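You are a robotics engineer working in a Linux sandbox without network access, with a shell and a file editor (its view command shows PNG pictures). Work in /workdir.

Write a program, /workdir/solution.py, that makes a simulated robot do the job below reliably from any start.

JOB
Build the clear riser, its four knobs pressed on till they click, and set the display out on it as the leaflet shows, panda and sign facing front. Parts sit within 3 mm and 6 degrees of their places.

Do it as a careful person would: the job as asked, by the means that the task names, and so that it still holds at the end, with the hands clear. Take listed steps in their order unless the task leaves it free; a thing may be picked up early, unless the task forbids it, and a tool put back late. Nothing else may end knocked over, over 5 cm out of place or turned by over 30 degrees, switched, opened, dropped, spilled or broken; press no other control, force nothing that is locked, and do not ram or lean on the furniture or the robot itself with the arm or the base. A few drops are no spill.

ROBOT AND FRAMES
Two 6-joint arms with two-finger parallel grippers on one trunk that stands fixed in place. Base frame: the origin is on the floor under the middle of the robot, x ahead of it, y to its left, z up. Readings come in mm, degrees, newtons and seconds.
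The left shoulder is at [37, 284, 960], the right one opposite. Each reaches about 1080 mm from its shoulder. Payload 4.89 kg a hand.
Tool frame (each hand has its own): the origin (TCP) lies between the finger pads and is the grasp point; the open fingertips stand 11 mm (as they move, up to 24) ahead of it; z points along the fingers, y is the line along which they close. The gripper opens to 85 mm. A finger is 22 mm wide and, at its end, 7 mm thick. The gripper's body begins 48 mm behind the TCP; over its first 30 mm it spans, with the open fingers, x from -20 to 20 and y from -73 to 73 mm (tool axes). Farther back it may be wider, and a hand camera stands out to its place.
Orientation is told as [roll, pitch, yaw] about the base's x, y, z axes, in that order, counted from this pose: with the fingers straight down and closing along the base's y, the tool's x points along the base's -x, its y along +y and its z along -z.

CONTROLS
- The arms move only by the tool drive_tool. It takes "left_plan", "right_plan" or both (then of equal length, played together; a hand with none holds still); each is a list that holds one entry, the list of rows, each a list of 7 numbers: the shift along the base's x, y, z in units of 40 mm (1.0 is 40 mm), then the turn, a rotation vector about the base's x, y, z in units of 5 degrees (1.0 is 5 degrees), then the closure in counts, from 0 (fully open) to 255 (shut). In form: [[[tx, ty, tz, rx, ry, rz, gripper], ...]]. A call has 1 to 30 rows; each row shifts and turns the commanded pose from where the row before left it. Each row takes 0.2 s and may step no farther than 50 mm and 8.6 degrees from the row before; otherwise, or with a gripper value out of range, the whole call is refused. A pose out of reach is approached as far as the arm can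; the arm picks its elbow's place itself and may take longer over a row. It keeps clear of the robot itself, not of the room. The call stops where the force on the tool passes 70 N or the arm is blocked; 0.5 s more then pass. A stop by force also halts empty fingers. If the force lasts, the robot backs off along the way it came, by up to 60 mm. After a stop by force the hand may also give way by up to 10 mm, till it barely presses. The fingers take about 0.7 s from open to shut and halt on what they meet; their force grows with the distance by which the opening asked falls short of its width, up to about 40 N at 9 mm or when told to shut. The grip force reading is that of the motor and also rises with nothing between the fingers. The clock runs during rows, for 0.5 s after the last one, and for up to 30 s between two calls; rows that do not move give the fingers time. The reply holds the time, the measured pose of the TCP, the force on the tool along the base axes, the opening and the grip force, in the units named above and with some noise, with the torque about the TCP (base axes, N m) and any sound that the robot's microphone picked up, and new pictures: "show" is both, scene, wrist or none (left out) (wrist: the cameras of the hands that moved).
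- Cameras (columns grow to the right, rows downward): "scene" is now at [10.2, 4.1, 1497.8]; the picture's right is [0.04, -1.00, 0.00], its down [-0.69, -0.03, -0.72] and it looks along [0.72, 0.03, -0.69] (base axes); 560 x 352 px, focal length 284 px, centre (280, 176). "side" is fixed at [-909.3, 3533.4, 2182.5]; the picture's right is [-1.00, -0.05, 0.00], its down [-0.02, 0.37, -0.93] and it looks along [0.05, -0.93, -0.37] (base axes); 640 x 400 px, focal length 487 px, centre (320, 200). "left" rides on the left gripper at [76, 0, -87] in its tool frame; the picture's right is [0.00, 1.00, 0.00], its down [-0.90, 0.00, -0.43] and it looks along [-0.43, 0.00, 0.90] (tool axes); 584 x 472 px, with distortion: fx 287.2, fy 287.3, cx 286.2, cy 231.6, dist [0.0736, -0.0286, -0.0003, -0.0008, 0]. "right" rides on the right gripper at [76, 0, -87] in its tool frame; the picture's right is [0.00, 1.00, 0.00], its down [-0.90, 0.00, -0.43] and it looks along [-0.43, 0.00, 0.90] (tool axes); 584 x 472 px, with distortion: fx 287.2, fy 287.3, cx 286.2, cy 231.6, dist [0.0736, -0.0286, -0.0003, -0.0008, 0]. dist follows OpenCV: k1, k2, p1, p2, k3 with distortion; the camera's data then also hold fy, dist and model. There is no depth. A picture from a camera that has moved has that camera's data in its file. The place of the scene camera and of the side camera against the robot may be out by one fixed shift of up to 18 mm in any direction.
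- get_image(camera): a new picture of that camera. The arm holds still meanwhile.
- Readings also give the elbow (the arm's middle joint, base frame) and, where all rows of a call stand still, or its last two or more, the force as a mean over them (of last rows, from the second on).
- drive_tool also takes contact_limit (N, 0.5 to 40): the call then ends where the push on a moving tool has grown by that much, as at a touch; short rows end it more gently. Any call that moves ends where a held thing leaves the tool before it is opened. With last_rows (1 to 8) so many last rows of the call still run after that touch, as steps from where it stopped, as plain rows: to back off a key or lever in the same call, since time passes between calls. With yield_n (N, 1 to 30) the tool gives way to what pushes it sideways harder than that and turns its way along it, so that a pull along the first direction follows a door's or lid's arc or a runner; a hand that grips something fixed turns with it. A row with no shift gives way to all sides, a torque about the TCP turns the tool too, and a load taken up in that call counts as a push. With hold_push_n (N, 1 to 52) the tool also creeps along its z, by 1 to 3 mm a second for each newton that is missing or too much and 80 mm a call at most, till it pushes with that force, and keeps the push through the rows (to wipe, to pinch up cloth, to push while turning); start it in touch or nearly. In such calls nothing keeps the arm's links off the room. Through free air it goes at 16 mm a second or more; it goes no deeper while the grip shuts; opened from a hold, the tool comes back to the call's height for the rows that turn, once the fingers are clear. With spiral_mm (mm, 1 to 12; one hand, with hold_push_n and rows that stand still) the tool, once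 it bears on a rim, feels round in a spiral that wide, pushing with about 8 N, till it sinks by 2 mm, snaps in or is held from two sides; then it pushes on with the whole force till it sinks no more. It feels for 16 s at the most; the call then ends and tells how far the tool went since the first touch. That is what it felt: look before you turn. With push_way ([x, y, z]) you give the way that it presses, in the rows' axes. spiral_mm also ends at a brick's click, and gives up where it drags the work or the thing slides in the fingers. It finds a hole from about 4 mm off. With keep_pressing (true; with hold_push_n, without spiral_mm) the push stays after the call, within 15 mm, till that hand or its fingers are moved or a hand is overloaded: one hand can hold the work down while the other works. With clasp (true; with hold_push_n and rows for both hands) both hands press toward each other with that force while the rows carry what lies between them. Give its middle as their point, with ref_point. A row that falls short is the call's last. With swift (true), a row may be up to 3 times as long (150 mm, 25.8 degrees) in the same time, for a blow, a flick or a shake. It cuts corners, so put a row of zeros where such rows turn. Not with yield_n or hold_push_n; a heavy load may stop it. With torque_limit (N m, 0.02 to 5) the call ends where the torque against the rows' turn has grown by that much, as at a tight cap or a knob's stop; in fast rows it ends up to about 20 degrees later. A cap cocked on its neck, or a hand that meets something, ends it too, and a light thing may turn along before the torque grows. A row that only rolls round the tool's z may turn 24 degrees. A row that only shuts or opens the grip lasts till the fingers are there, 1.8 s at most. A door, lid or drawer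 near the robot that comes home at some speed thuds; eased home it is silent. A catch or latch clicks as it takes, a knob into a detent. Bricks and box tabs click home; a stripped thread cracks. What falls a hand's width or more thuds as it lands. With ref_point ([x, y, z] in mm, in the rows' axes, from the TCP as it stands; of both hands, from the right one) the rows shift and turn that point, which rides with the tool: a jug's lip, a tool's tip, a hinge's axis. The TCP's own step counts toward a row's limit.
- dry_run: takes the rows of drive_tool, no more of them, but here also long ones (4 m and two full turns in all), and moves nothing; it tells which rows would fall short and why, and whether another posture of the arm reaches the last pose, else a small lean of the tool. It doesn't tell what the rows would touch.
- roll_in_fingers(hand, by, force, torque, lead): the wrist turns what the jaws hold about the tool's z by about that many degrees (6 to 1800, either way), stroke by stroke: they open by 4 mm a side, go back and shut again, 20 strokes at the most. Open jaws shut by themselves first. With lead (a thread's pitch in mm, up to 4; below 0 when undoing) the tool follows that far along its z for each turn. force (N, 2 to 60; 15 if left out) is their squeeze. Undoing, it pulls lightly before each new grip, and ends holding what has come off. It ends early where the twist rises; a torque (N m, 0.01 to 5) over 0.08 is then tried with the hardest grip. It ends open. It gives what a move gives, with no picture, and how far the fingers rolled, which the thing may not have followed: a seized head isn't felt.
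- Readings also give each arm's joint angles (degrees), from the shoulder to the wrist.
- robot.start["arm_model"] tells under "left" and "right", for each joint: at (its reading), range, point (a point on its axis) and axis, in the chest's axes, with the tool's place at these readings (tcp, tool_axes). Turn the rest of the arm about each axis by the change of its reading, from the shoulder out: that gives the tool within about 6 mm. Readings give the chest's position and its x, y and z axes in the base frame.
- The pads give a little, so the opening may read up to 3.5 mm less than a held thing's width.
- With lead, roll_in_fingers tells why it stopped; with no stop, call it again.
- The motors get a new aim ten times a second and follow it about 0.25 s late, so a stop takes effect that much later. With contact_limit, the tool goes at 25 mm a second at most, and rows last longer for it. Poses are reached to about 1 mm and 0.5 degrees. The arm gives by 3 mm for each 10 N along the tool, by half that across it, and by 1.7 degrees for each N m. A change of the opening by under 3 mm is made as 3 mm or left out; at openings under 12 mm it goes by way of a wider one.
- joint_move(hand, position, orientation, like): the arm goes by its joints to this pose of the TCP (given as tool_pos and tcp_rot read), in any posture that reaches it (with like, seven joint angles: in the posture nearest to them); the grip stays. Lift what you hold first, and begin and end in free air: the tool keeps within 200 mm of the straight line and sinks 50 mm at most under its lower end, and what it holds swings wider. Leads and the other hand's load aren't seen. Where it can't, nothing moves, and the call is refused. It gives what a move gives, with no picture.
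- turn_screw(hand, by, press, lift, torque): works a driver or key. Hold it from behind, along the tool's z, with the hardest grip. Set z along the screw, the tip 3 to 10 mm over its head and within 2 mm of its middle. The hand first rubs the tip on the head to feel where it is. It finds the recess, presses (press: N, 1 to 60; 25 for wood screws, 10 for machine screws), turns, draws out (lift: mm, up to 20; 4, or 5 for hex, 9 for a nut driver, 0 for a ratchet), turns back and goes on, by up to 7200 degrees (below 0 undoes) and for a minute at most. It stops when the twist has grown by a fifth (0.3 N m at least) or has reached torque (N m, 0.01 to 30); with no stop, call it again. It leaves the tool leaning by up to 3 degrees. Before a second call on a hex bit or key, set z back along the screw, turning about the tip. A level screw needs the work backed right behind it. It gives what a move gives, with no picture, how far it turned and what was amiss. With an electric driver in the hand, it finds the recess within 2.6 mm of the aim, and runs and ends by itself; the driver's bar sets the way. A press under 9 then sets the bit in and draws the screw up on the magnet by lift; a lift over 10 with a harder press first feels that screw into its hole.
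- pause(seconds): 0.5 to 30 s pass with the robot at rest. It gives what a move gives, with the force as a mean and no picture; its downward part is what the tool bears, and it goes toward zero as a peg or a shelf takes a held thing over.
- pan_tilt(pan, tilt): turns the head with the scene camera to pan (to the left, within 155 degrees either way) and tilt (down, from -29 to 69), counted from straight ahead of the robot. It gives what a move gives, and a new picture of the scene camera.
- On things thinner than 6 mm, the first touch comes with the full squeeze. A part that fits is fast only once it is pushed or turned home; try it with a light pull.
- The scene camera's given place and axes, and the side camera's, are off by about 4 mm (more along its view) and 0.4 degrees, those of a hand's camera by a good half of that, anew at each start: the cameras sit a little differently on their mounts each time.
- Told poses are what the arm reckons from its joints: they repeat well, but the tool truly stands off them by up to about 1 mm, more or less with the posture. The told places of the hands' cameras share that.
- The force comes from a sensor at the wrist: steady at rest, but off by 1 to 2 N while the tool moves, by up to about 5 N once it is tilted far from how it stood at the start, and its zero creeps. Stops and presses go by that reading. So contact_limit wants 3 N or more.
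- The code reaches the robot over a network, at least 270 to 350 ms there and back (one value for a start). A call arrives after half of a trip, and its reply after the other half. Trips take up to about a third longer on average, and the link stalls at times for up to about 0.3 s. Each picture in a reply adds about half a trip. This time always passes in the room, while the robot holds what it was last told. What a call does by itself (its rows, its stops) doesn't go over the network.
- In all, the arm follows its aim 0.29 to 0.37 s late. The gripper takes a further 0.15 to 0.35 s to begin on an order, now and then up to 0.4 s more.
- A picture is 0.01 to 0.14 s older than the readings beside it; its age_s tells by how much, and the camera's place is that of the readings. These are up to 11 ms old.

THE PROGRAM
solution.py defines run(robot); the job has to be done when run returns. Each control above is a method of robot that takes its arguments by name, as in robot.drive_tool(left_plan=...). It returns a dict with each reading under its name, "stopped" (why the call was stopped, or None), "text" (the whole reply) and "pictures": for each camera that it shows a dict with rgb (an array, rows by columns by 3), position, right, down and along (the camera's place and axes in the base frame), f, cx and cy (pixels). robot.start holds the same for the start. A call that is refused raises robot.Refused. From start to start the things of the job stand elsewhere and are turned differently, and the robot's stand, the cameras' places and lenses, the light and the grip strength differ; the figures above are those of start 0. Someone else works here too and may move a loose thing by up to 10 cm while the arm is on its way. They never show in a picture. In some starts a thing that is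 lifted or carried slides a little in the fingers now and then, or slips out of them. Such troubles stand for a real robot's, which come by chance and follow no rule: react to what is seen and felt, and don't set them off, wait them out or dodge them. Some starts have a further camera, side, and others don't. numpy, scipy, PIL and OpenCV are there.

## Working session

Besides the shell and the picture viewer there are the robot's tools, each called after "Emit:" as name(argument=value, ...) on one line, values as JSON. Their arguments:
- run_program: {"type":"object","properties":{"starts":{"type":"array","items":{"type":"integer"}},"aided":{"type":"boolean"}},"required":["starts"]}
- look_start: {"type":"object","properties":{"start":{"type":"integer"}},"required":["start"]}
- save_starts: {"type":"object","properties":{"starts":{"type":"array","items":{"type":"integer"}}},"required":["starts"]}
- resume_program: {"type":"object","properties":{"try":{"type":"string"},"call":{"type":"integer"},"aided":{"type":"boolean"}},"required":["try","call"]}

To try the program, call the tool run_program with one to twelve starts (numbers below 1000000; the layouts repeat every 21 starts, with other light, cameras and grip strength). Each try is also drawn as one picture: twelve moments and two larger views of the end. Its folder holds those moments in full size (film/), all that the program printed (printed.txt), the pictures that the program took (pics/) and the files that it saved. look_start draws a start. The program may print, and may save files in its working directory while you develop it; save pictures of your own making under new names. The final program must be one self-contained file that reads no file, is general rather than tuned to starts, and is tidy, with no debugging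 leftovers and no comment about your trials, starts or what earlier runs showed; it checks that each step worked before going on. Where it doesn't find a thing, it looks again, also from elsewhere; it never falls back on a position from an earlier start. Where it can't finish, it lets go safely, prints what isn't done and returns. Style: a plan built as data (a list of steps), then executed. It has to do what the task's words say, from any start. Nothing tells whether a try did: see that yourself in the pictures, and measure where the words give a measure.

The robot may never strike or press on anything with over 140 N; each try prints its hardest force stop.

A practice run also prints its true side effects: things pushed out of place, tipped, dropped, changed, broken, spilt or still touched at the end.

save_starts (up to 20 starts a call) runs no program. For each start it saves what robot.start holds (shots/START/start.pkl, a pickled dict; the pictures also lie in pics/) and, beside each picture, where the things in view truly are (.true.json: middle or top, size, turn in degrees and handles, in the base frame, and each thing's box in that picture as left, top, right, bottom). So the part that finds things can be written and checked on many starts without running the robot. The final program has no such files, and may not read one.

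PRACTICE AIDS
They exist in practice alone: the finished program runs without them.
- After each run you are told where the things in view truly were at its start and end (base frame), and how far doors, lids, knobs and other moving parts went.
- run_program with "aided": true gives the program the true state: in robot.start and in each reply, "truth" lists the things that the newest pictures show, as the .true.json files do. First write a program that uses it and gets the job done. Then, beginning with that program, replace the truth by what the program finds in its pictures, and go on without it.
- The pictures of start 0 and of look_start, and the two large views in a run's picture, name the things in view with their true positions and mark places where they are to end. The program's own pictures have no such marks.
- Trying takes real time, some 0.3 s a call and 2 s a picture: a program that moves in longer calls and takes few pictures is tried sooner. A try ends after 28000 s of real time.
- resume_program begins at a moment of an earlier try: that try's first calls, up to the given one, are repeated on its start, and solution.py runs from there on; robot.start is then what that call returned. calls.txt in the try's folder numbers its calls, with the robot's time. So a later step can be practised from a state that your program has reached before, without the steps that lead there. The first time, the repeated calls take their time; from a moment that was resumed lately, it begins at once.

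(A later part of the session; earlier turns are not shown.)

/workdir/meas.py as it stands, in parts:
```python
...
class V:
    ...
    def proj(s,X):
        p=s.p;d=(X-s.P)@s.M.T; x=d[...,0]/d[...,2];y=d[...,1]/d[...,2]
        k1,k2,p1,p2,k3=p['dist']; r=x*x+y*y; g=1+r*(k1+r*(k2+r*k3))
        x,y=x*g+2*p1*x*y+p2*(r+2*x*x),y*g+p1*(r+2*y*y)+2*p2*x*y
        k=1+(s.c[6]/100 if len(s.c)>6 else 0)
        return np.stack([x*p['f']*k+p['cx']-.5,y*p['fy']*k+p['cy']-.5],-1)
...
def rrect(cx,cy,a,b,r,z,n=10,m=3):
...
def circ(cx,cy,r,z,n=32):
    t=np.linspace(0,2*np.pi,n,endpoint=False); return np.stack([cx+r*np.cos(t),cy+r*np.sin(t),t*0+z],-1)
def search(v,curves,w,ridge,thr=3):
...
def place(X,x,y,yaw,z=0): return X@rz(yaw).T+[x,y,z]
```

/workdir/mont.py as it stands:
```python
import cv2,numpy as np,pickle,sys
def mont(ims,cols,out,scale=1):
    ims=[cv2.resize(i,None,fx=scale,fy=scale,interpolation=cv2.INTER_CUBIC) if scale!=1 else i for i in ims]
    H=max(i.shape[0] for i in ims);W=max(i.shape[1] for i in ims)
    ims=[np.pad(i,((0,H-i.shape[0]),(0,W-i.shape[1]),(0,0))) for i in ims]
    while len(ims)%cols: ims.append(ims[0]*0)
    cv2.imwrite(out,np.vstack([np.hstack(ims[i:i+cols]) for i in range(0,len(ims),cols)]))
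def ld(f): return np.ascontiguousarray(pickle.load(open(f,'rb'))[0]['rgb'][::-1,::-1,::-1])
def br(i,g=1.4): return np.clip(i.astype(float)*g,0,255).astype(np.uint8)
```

View /workdir/v/a.png

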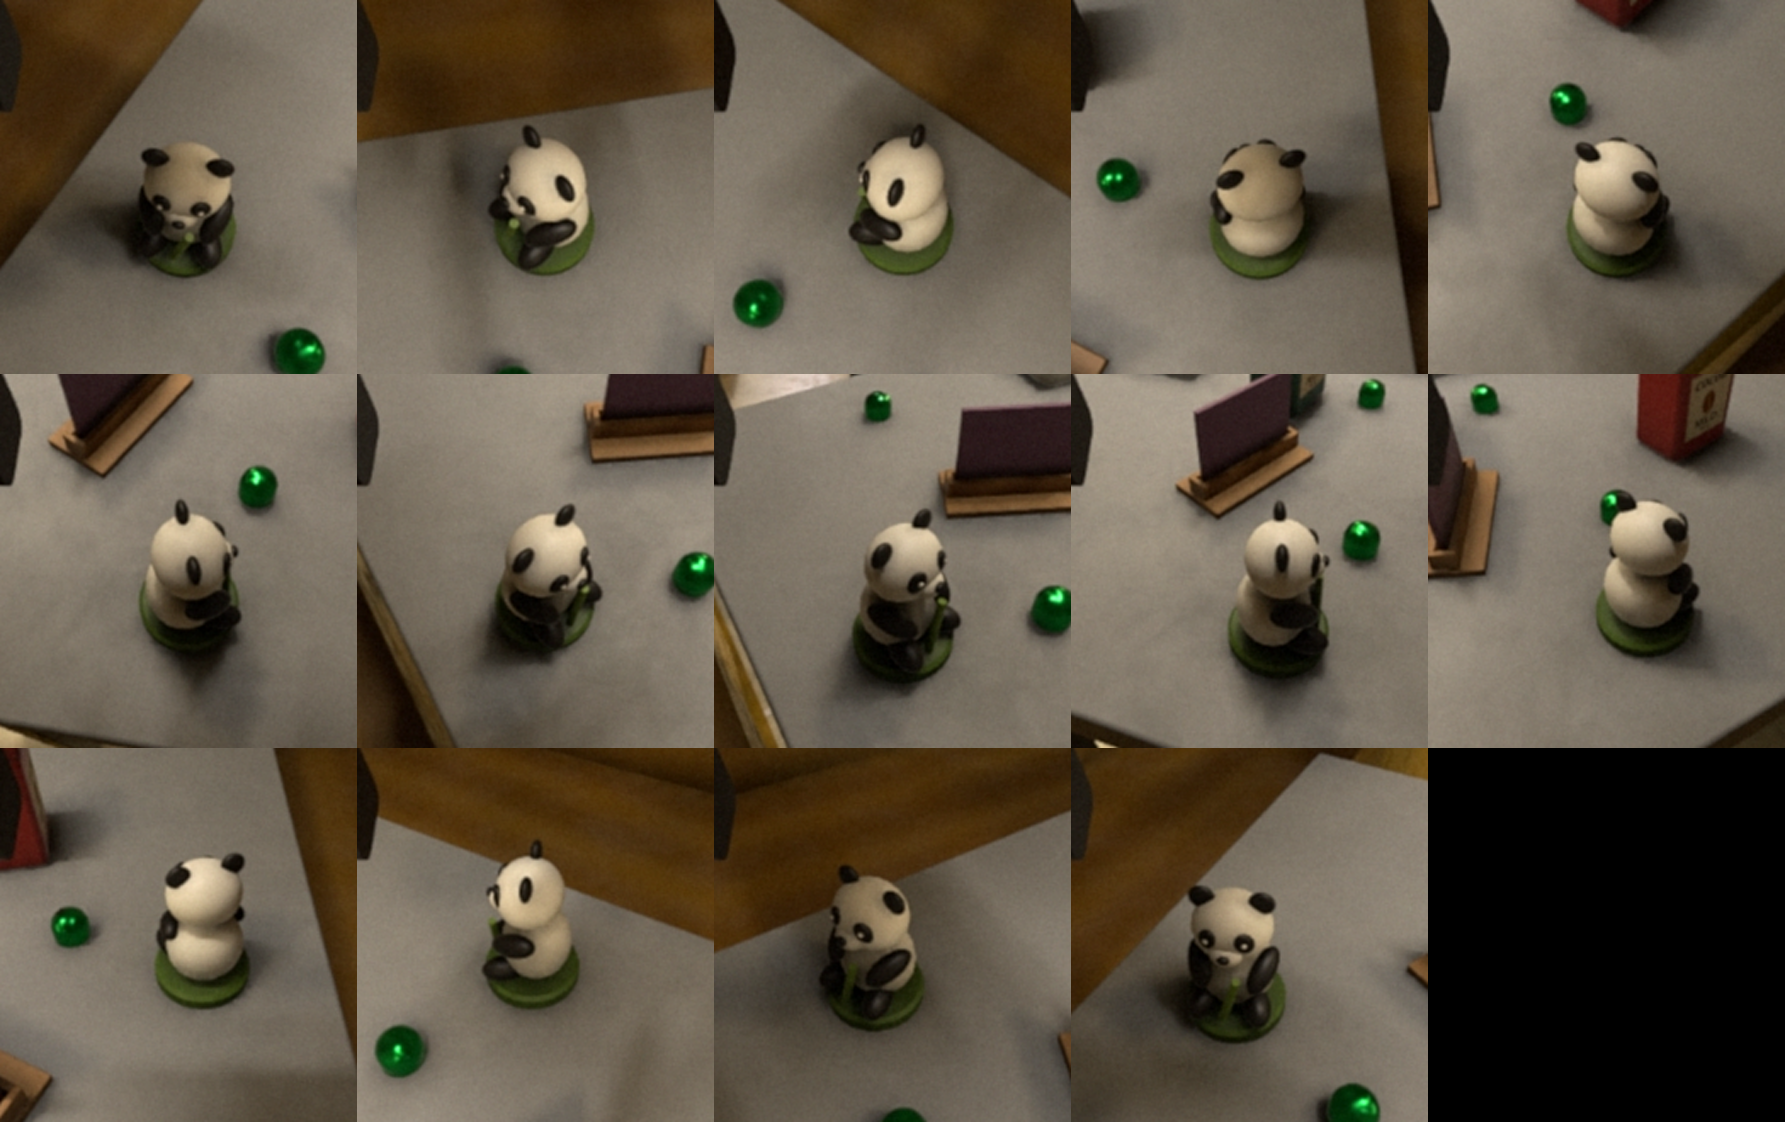

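View /workdir/v/b.png

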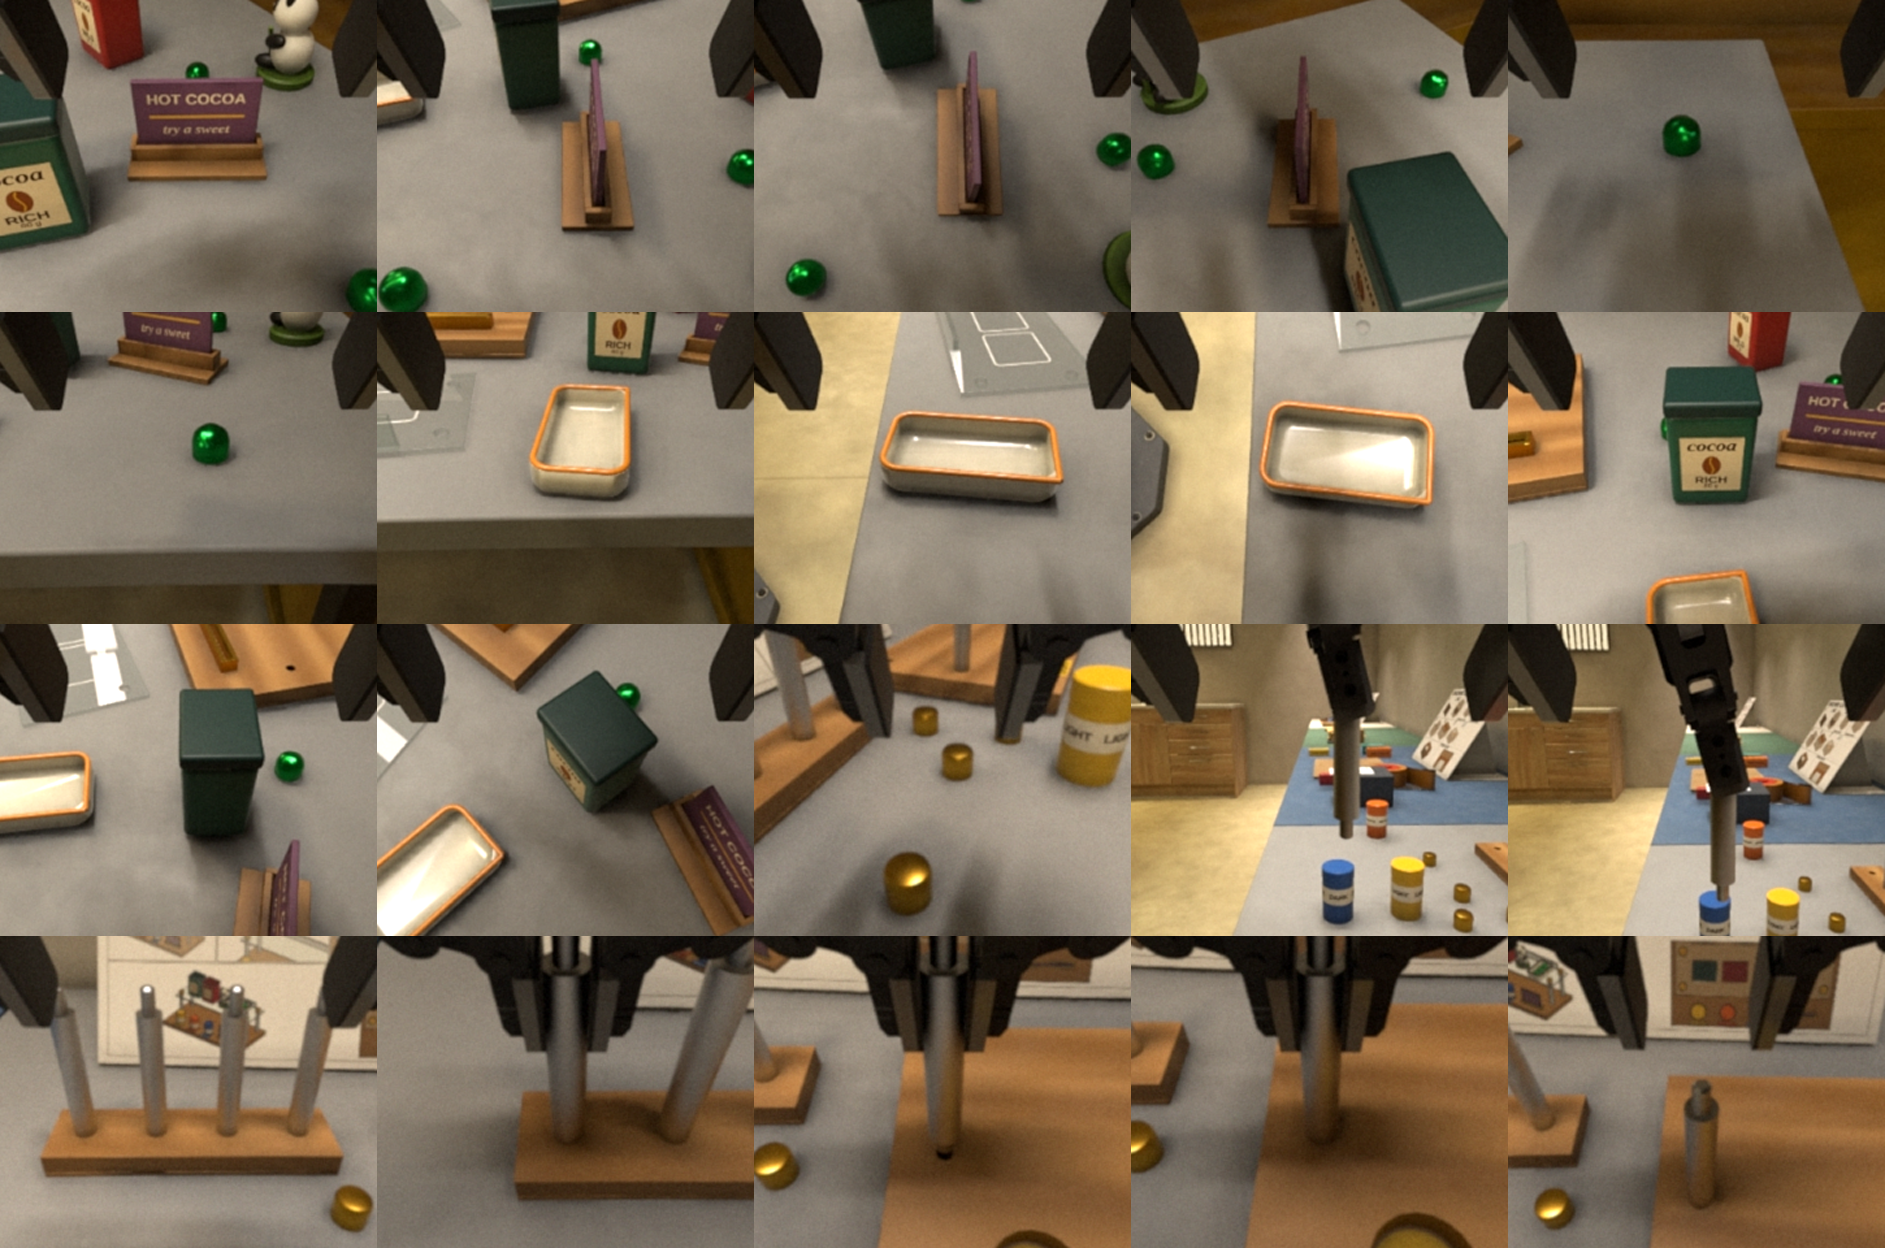

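```bash
cd /workdir; cat > shp.py <<'E'
from meas import *
from mont import *
from scipy.spatial import ConvexHull
import glob
np.set_printoptions(precision=1,suppress=True,linewidth=170)
cal=pickle.load(open('cal0.pkl','rb'))
def L(run,names,h): return [V(f'runs/{run}_start0/{n}.pkl',h,cal[h]) for n in names.split()]
def lathe(prof,c=(0,0)): return np.vstack([circ(*c,r,z,32) for r,z in prof])
def box(a,b,r,z0,z1,c=(0,0)): return np.vstack([rrect(*c,a,b,r,z,0,3) for z in(z0,z1)])
SPH=np.vstack([circ(0,0,np.cos(t),np.sin(t),24) for t in np.radians(np.arange(-82.5,90,15))])
def ell(c,r,rot=(0,0,0)): return (SPH*r)@Rot.from_euler('xyz',rot,degrees=True).as_matrix().T+c
def contour(v,parts,use):
    out=[];eq=[ConvexHull(p,qhull_options='QJ').equations for p in parts]
    for k in use:
        p=parts[k];uv=v.proj(p); h=cv2.convexHull(uv.astype(np.float32),returnPoints=False)[:,0]; h=np.r_[h,h[0]]
        s=np.r_[0,np.cumsum(np.linalg.norm(np.diff(uv[h],axis=0),axis=1))]; t=np.arange(0,s[-1],2.)
        i=np.searchsorted(s,t,'right')-1; w=((t-s[i])/(s[i+1]-s[i]))[:,None]
        X=p[h[i]]*(1-w)+p[h[i+1]]*w; vis=np.ones(len(X),bool)
        for j,e in enumerate(eq):
            if j==k: continue
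            a=e[:,:3]@v.P+e[:,3]-.7; d=(X-v.P)@e[:,:3].T; tt=-a/d
            vis&=np.where(d<0,tt,0).max(1)>np.minimum(np.where(d>0,tt,9).min(1),1)
        out.append((k,h[i],h[i+1],w,vis))
    return out
def sfit(vs,model,x,use=None,ws=(4,3,2,2,1.5,1.5),thr=10,sig=3):
    x=np.array(x,float);x0=x.copy()
    for w in ws:
        P=model(x); C=[contour(v,P,use or range(len(P))) for v in vs]
        pts=lambda P,c:[P[k][a]*(1-t)+P[k][b]*t for k,a,b,t,_ in c]
        obs=[search(v,pts(P,c),w,False,thr) for v,c in zip(vs,C)]
        obs=[(q,n,ok&np.concatenate([e[4] for e in c])) for (q,n,ok),c in zip(obs,C)]
        def res(x):
            P=model(x); return np.concatenate([((v.proj(np.vstack(pts(P,c)))-q)*n).sum(1)[ok] for v,c,(q,n,ok) in zip(vs,C,obs)]+[(x-x0)/sig*.3])
        r=least_squares(res,x,loss='cauchy',f_scale=w/5,max_nfev=12); x=r.x
    P=model(x);ims=[]
    for v,c in zip(vs,C):
        uv=v.proj(np.vstack(pts(P,c)))[np.concatenate([e[4] for e in c])]; m=(uv.max(0)+uv.min(0))/2; k=min(4,190/(np.ptp(uv,axis=0).max()+8))
        im=br(cv2.warpAffine(v.p['rgb'][...,::-1],np.array([[-k,0,100+k*m[0]],[0,-k,100+k*m[1]]]),(200,200),flags=cv2.INTER_CUBIC))
        for p in (100-k*(uv-m)).round().astype(int):
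            if 0<=p.min() and p.max()<200: im[p[1],p[0]]=(255,255,0)
        ims.append(im)
    return x,np.median(abs(r.fun)),ims
E
cat > m3.py <<'E'
from shp import *
A=[]
def go(name,vs,m,x,**k):
    x,e,ims=sfit(vs,lambda x:[place(p,x[0],x[1],x[2],740) for p in m(x[3:])],x,**k); print(name,x,round(e,2)); A.extend(ims[:9 if name=='panda' else 3]); return x
go('truf',L('006','truf0 truf1 truf2','right'),lambda g:[lathe([(g[0],0),(g[1],4),(g[2],9),(g[3],13),(g[4],16),(g[5],18),(2,g[6])])],[660,-376,0,10,11,11,10,8,5,19.5])
go('knob',L('006','knob0 knob1','left')+L('003','p0 p1 p2','left'),lambda g:[lathe([(g[0],0),(g[0],g[1]),(g[2],g[3]),(1,g[4])])],[862,350,0,9,15,6,18,19],ws=(12,8,5,3,2,2,1.5))
go('tin',L('003','p9 p8 p6','left')+L('006','posth0 posth1','right'),lambda g:[lathe([(g[0],0),(g[0],g[2])]),lathe([(g[1],g[2]),(g[1],g[3])])],[705,303,0,18,18.5,50,62])
go('tub',L('006','tub0 tub1 tub2 tub3','right')+L('003','q1 q4 q5','right'),lambda g:[box(g[0],g[1],g[2],0,g[3]),np.vstack([box(g[4],g[5],g[6],g[3],g[7]-1.5),box(g[4]-1.5,g[5]-1.5,g[6],g[3],g[7])])],[789,-239,-104,27.5,21.5,4,76,29,23,4,88])
go('dish',L('006','dish0 dish1 dish2 dish3','right'),lambda g:[np.vstack([box(g[0],g[1],g[2],17.5,19.5),box(g[3],g[4],g[2],0,0)])],[653,-201,82,28,51,9,26,49])
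def sign(g):
    return [box(40,2,.3,0,g[7])@Rot.from_euler('x',g[6],degrees=True).as_matrix().T+[0,g[8],g[2]],box(g[0],g[1],.3,0,g[2]),box(g[3],g[4],.3,g[2],g[5])]
go('sign',L('006','sign0 sign1 sign2 sign3 sign4','right')+L('003','q2 q4 q5','right'),sign,[791,-346,-116,46,20,6,45,7,18,0,60,0])
def rack(g):
    o=[box(g[0],g[1],.3,0,g[2])]
    for k in range(4):
        c=(48*k-72,0); o+=[lathe([(g[3],g[2]),(g[3],g[4])],c),lathe([(g[5],g[4]),(g[5],g[6]-2),(2,g[6])],c)]
    return o
go('rack',L('006','rack0 rack1 rack2','left')+L('003','p0 p1 p2','left'),rack,[957,382,-89,96,22,18,7.5,102,3.5,118],thr=7)
def panda(g):
    o=[lathe([(g[0],0),(g[0],g[1])]),ell((0,g[2],g[3]),g[4:7]),ell((0,g[7],g[8]),g[9:12])]
    for s in(1,-1):
        S=np.array([s,1,1])
        o+=[ell(g[12:15],g[15:18])*S,ell(g[18:21],(4.5,3,5))*S,ell(g[21:24],g[24:27],(g[27]*5,0,g[28]*5))*S,ell(g[29:32],g[32:35])*S]
    return o
go('panda',L('006','pandal0 pandal1 pandal4 pandal5 pandal6 panda0 panda1 panda3 panda5 panda2 panda4 panda6 pandal2 pandal3','right'),panda,[854,-469,110,26,6,2,26,20,18,21,0,58,19,17,16,13,1,74,6,3,6,7,-14,60,16,-9,32,6,12,6,6,-4,12,-16,12,7,11,6],ws=(5,4,3,3,2,2,1.5,1.5))
mont(A,9,'v/a.png')
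E
time python m3.py
```

```text
truf [ 659.7 -376.3   -1.5   10.5   10.7   10.7   10.1    8.     5.5   19.5] 0.13
knob [859.  337.9 -27.9  10.1  14.3  -9.1  16.3  19. ] 0.27
tin [704.1 303.6  -4.2  17.6  18.3  49.5  61.2] 0.29
tub [ 788.2 -238.7 -103.5   27.5   21.8    3.9   78.4   28.7   22.9    2.4   87.3] 0.23
dish [ 654.  -202.7   82.3   26.5   49.6   10.    24.4   52.8] 0.22
sign [ 790.3 -345.9 -116.4   45.1   21.3    8.    45.     5.1   17.6   -0.3   57.1    0.5] 0.25
rack [955.8 381.8 -89.2  93.6  19.9  20.9   7.3 103.1   3.8 118.1] 0.28
panda [ 853.2 -469.   110.1   26.5    5.     2.9   26.4   20.3   18.    21.7   -0.2   58.9   18.7   16.4   16.4   13.1    0.6   73.2    5.6    2.7    5.8    6.3  -13.    59.5
   15.1   -6.2   36.8    5.8   12.6    6.     4.3   -3.9   12.4  -14.7   15.5    8.2   10.6    6.9] 0.22
real	0m12.281s
user	0m20.171s
sys	0m0.172s
```

View /workdir/v/a.png

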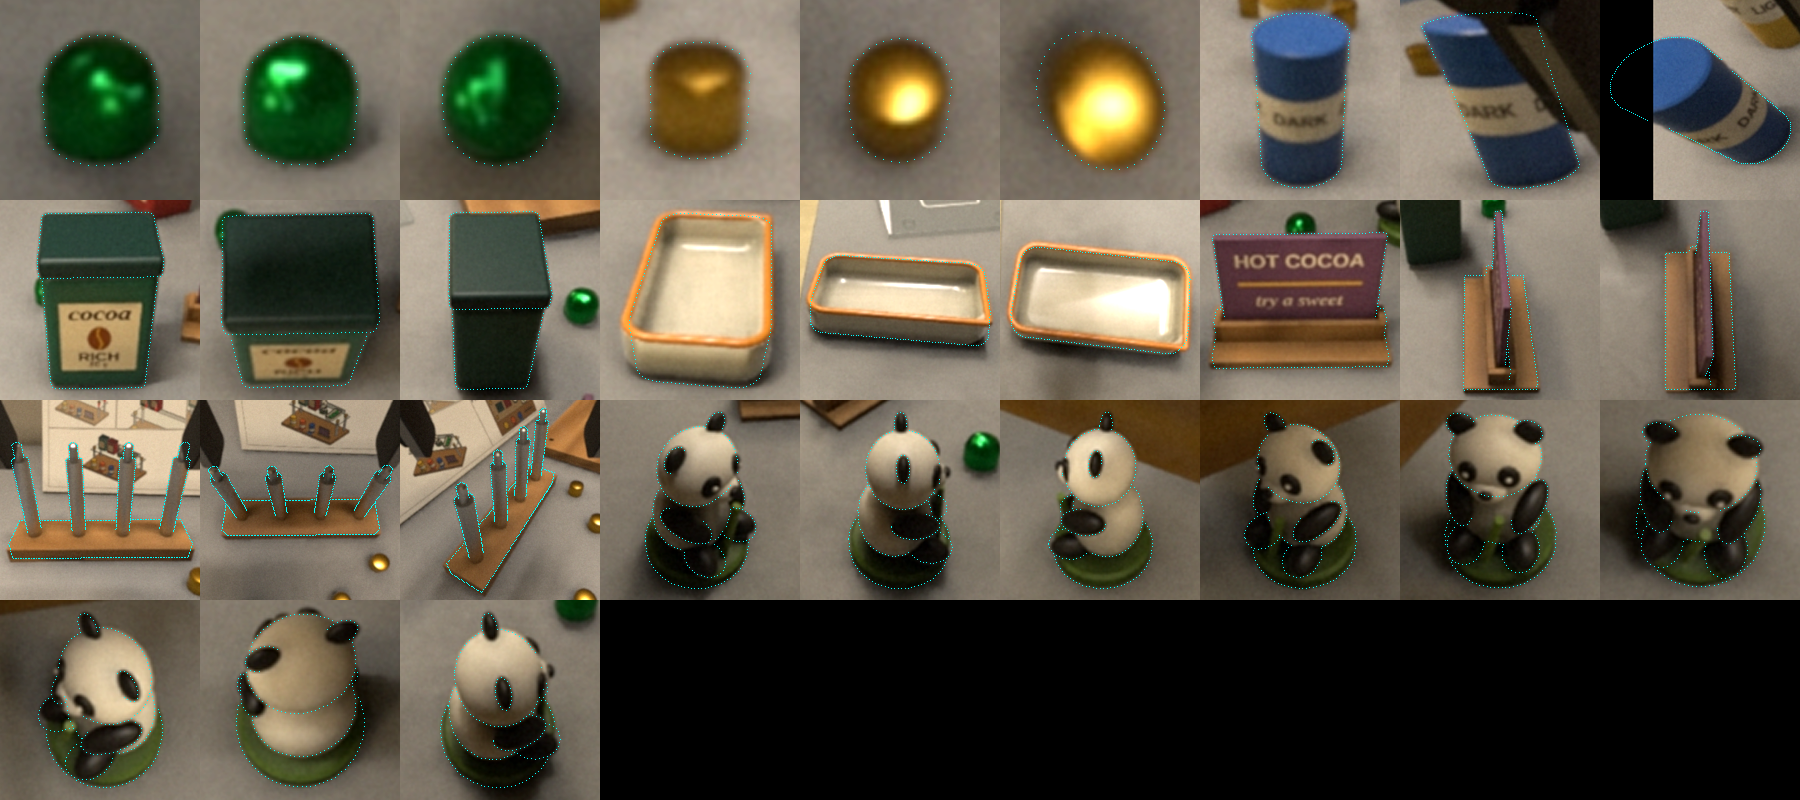

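```bash
cd /workdir && ls && cat base.py && cat meas.py
```

```text
base.py
cal0.pkl
dump.py
e1.py
kin.py
lg.py
m1.py
m2.py
m3.py
meas.py
mont.py
ortho.py
pics
runs
shots
shp.py
solution.py
start0
v
import numpy as np, cv2, pickle
from scipy.spatial.transform import Rotation as Rot
R0=np.diag([-1.,1.,-1.])
def rpy(r,p,y): return Rot.from_euler('xyz',[r,p,y],degrees=True).as_matrix()@R0
def torpy(R): return Rot.from_matrix(R@R0).as_euler('xyz',degrees=True)
def rz(a): return Rot.from_euler('z',a,degrees=True).as_matrix()
CAM=np.array([76,0,-87.]); AL=np.array([-.4295,0,.903])
class Bot:
    def __init__(s,robot):
        s.r=robot; s.last=robot.start; s.grip={'left':0,'right':0}; s.T={}
        s.cmd={h:s.pose(h) for h in s.grip}; s.note(robot.start)
    def note(s,r):
        s.truth=r.get('truth') or []
    def find(s,name): return [t for t in s.truth if name in t['name']]
    def pose(s,h):
        return np.array(s.last[h+'_tool_pos'],float), rpy(*s.last[h+'_tcp_rot'])
    def moves(s,goals,step=45,ang=8,hold=0,**kw):
        d={};n=1
        for h,(p,R) in goals.items():
            p0,Ra=s.cmd[h]; p=p0 if p is None else np.array(p,float); R=Ra if R is None else R
            rv=Rot.from_matrix(R@Ra.T).as_rotvec(degrees=True)
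            n=max(n,int(np.ceil(max(np.linalg.norm(p-p0)/step,np.linalg.norm(rv)/ang))))
            d[h]=(p-p0,rv); s.cmd[h]=(p,R)
        rows={h:[list(a/n/40)+list(b/n/5)+[s.grip[h]]]*n+[[0]*6+[s.grip[h]]]*hold for h,(a,b) in d.items()}
        for i in range(0,n+hold,30):
            s.last=s.r.drive_tool(**{h+'_plan':[r[i:i+30]] for h,r in rows.items()},**kw)
            if s.last['stopped']:
                for h in d: s.cmd[h]=s.pose(h)
                break
        s.note(s.last)
        return s.last
    def move(s,h,p=None,R=None,grip=None,**kw):
        if grip is not None: s.grip[h]=grip
        return s.moves({h:(p,R)},**kw)
    def pic(s,c,name=None):
        r=s.r.get_image(camera=c); s.note(r)
        p=r['pictures'][c]
        if name: pickle.dump((p,r.get('truth'),{k:v for k,v in s.last.items() if k!='pictures'}),open(name+'.pkl','wb'))
        return p
def view(b,h,target,dist,ang,name):
    R=rpy(*ang); p=np.array(target,float)-dist*(R@AL)-R@CAM
    b.move(h,p,R,hold=2)
    return b.pic(h,name)
def brief(b,h,tag=''):
    r=b.last;p,R=b.pose(h);c,C=b.cmd[h]
    print(tag,h[0],r['t'],r[h+'_tool_pos'],'err',(p-c).round(1).tolist(),Rot.from_matrix(R@C.T).as_rotvec(degrees=True).round(1).tolist(),'F',r[h+'_contact_force'],'T',r[h+'_wrist_torque'],'w',r[h+'_grip_width'],r[h+'_grasp_force'],(r['stopped'] or '')[:70],{k:v for k,v in r.items() if 'sound' in k or 'hear' in k} or '')
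def survey(b):
    for i,(l,r,pitch) in enumerate([((620,480,1080),(620,-80,1080),0),((830,420,1080),(830,-200,1080),-8),((700,150,1080),(720,-450,1080),-3)]):
        b.moves({'left':(l,rpy(0,pitch,0)),'right':(r,rpy(0,pitch,0))},hold=1)
        b.pic('left',f's{i}l');b.pic('right',f's{i}r')
import numpy as np,cv2,pickle
from scipy.spatial.transform import Rotation as Rot
from scipy.optimize import least_squares
from base import rpy,rz
class V:
    def __init__(s,f,hand,cal=None):
        p,s.truth,s.r=pickle.load(open(f,'rb')); s.p=p; s.hand=hand; s.name=f
        s.img=cv2.GaussianBlur(p['rgb'].astype(np.float32),(0,0),.7)
        s.P0=np.array(p['position']); M=np.array([p['right'],p['down'],p['along']]); u,_,w=np.linalg.svd(M); s.M0=u@w
        s.set(np.zeros(6) if cal is None else cal)
    def set(s,c):
        s.P=s.P0+s.M0.T@c[:3]; s.M=Rot.from_rotvec(np.radians(c[3:6])).as_matrix()@s.M0; s.c=c
    def proj(s,X):
        p=s.p;d=(X-s.P)@s.M.T; x=d[...,0]/d[...,2];y=d[...,1]/d[...,2]
        k1,k2,p1,p2,k3=p['dist']; r=x*x+y*y; g=1+r*(k1+r*(k2+r*k3))
        x,y=x*g+2*p1*x*y+p2*(r+2*x*x),y*g+p1*(r+2*y*y)+2*p2*x*y
        k=1+(s.c[6]/100 if len(s.c)>6 else 0)
        return np.stack([x*p['f']*k+p['cx']-.5,y*p['fy']*k+p['cy']-.5],-1)
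    def samp(s,uv):
        uv=uv.astype(np.float32); return cv2.remap(s.img,uv[...,0],uv[...,1],cv2.INTER_CUBIC)
    def ortho(s,O,A,B,ra,rb,res):
        u,v=np.meshgrid(np.arange(ra[0],ra[1],res),np.arange(rb[1],rb[0],-res))
        X=np.array(O)+u[...,None]*np.array(A)+v[...,None]*np.array(B)
        return np.clip(s.samp(s.proj(X)),0,255)[...,::-1].astype(np.uint8).copy()
def rrect(cx,cy,a,b,r,z,n=10,m=3):
    o=[]
    for k,(sx,sy) in enumerate([(1,1),(-1,1),(-1,-1),(1,-1)]):
        t=np.radians(90*k+np.linspace(0,90,m+2))
        o.append(np.stack([cx+sx*(a-r)+r*np.cos(t),cy+sy*(b-r)+r*np.sin(t)],-1))
    out=[]
    for k in range(4):
        out.append(o[k]); out.append(np.linspace(o[k][-1],o[(k+1)%4][0],n+2)[1:-1])
    out=np.vstack(out); return np.c_[out,np.full(len(out),z)]
def circ(cx,cy,r,z,n=32):
    t=np.linspace(0,2*np.pi,n,endpoint=False); return np.stack([cx+r*np.cos(t),cy+r*np.sin(t),t*0+z],-1)
def search(v,curves,w,ridge,thr=3):
    uv=[v.proj(c) for c in curves]
    t=np.vstack([np.roll(u,-1,0)-np.roll(u,1,0) for u in uv]); uv=np.vstack(uv)
    n=np.stack([t[:,1],-t[:,0]],-1); n/=np.linalg.norm(n,axis=1)[:,None]+1e-9
    o=np.arange(-w-3,w+3.01,.25); S=v.samp(uv[:,None]+o[None,:,None]*n[:,None])
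    if ridge:
        g=S.mean(-1); R=np.minimum(g[:,12:-12]-g[:,:-24],g[:,12:-12]-g[:,24:]); R2=2*g[:,12:-12]-g[:,4:-20]-g[:,20:-4]
    else:
        R=R2=np.linalg.norm(S[:,15:-9]-S[:,9:-15],axis=-1)
    k=np.clip(R.argmax(1),2,R.shape[1]-3); i=np.arange(len(k))
    for _ in range(3):
        k=np.clip(k+np.stack([R2[i,k-1],R2[i,k],R2[i,k+1]]).argmax(0)-1,2,R.shape[1]-3)
    a,b,c=R2[i,k-2],R2[i,k],R2[i,k+2]
    d=o[12:-12][k]+np.clip(.25*(a-c)/np.minimum(a-2*b+c,-1e-6),-.3,.3)
    ok=(R[i,k]>thr)&(abs(d)<w-.6)&(uv[:,0]>6)&(uv[:,0]<577)&(uv[:,1]>6)&(uv[:,1]<465)
    ok&=~((uv[:,1]>265)&(S.max(-1).min(1)<32))
    return uv+d[:,None]*n,n,ok
def fit(views,curves,x,ridge,ws=(8,5,3,2),pre=None,prior=None,thr=5):
    for w in ws:
        if pre: pre(x)
        obs=[search(v,curves(x,v),w,ridge,thr) for v in views]
        def res(x,each=False):
            if pre: pre(x)
            r=[((v.proj(np.vstack(curves(x,v)))-q)*n).sum(1)[ok] for v,(q,n,ok) in zip(views,obs)]
            return r if each else np.concatenate(r+([prior(x)] if prior else []))
        x=least_squares(res,x,loss='cauchy',f_scale=w/6,max_nfev=25,diff_step=None,x_scale=1.).x
    return x,res(x,True)
def place(X,x,y,yaw,z=0): return X@rz(yaw).T+[x,y,z]
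```

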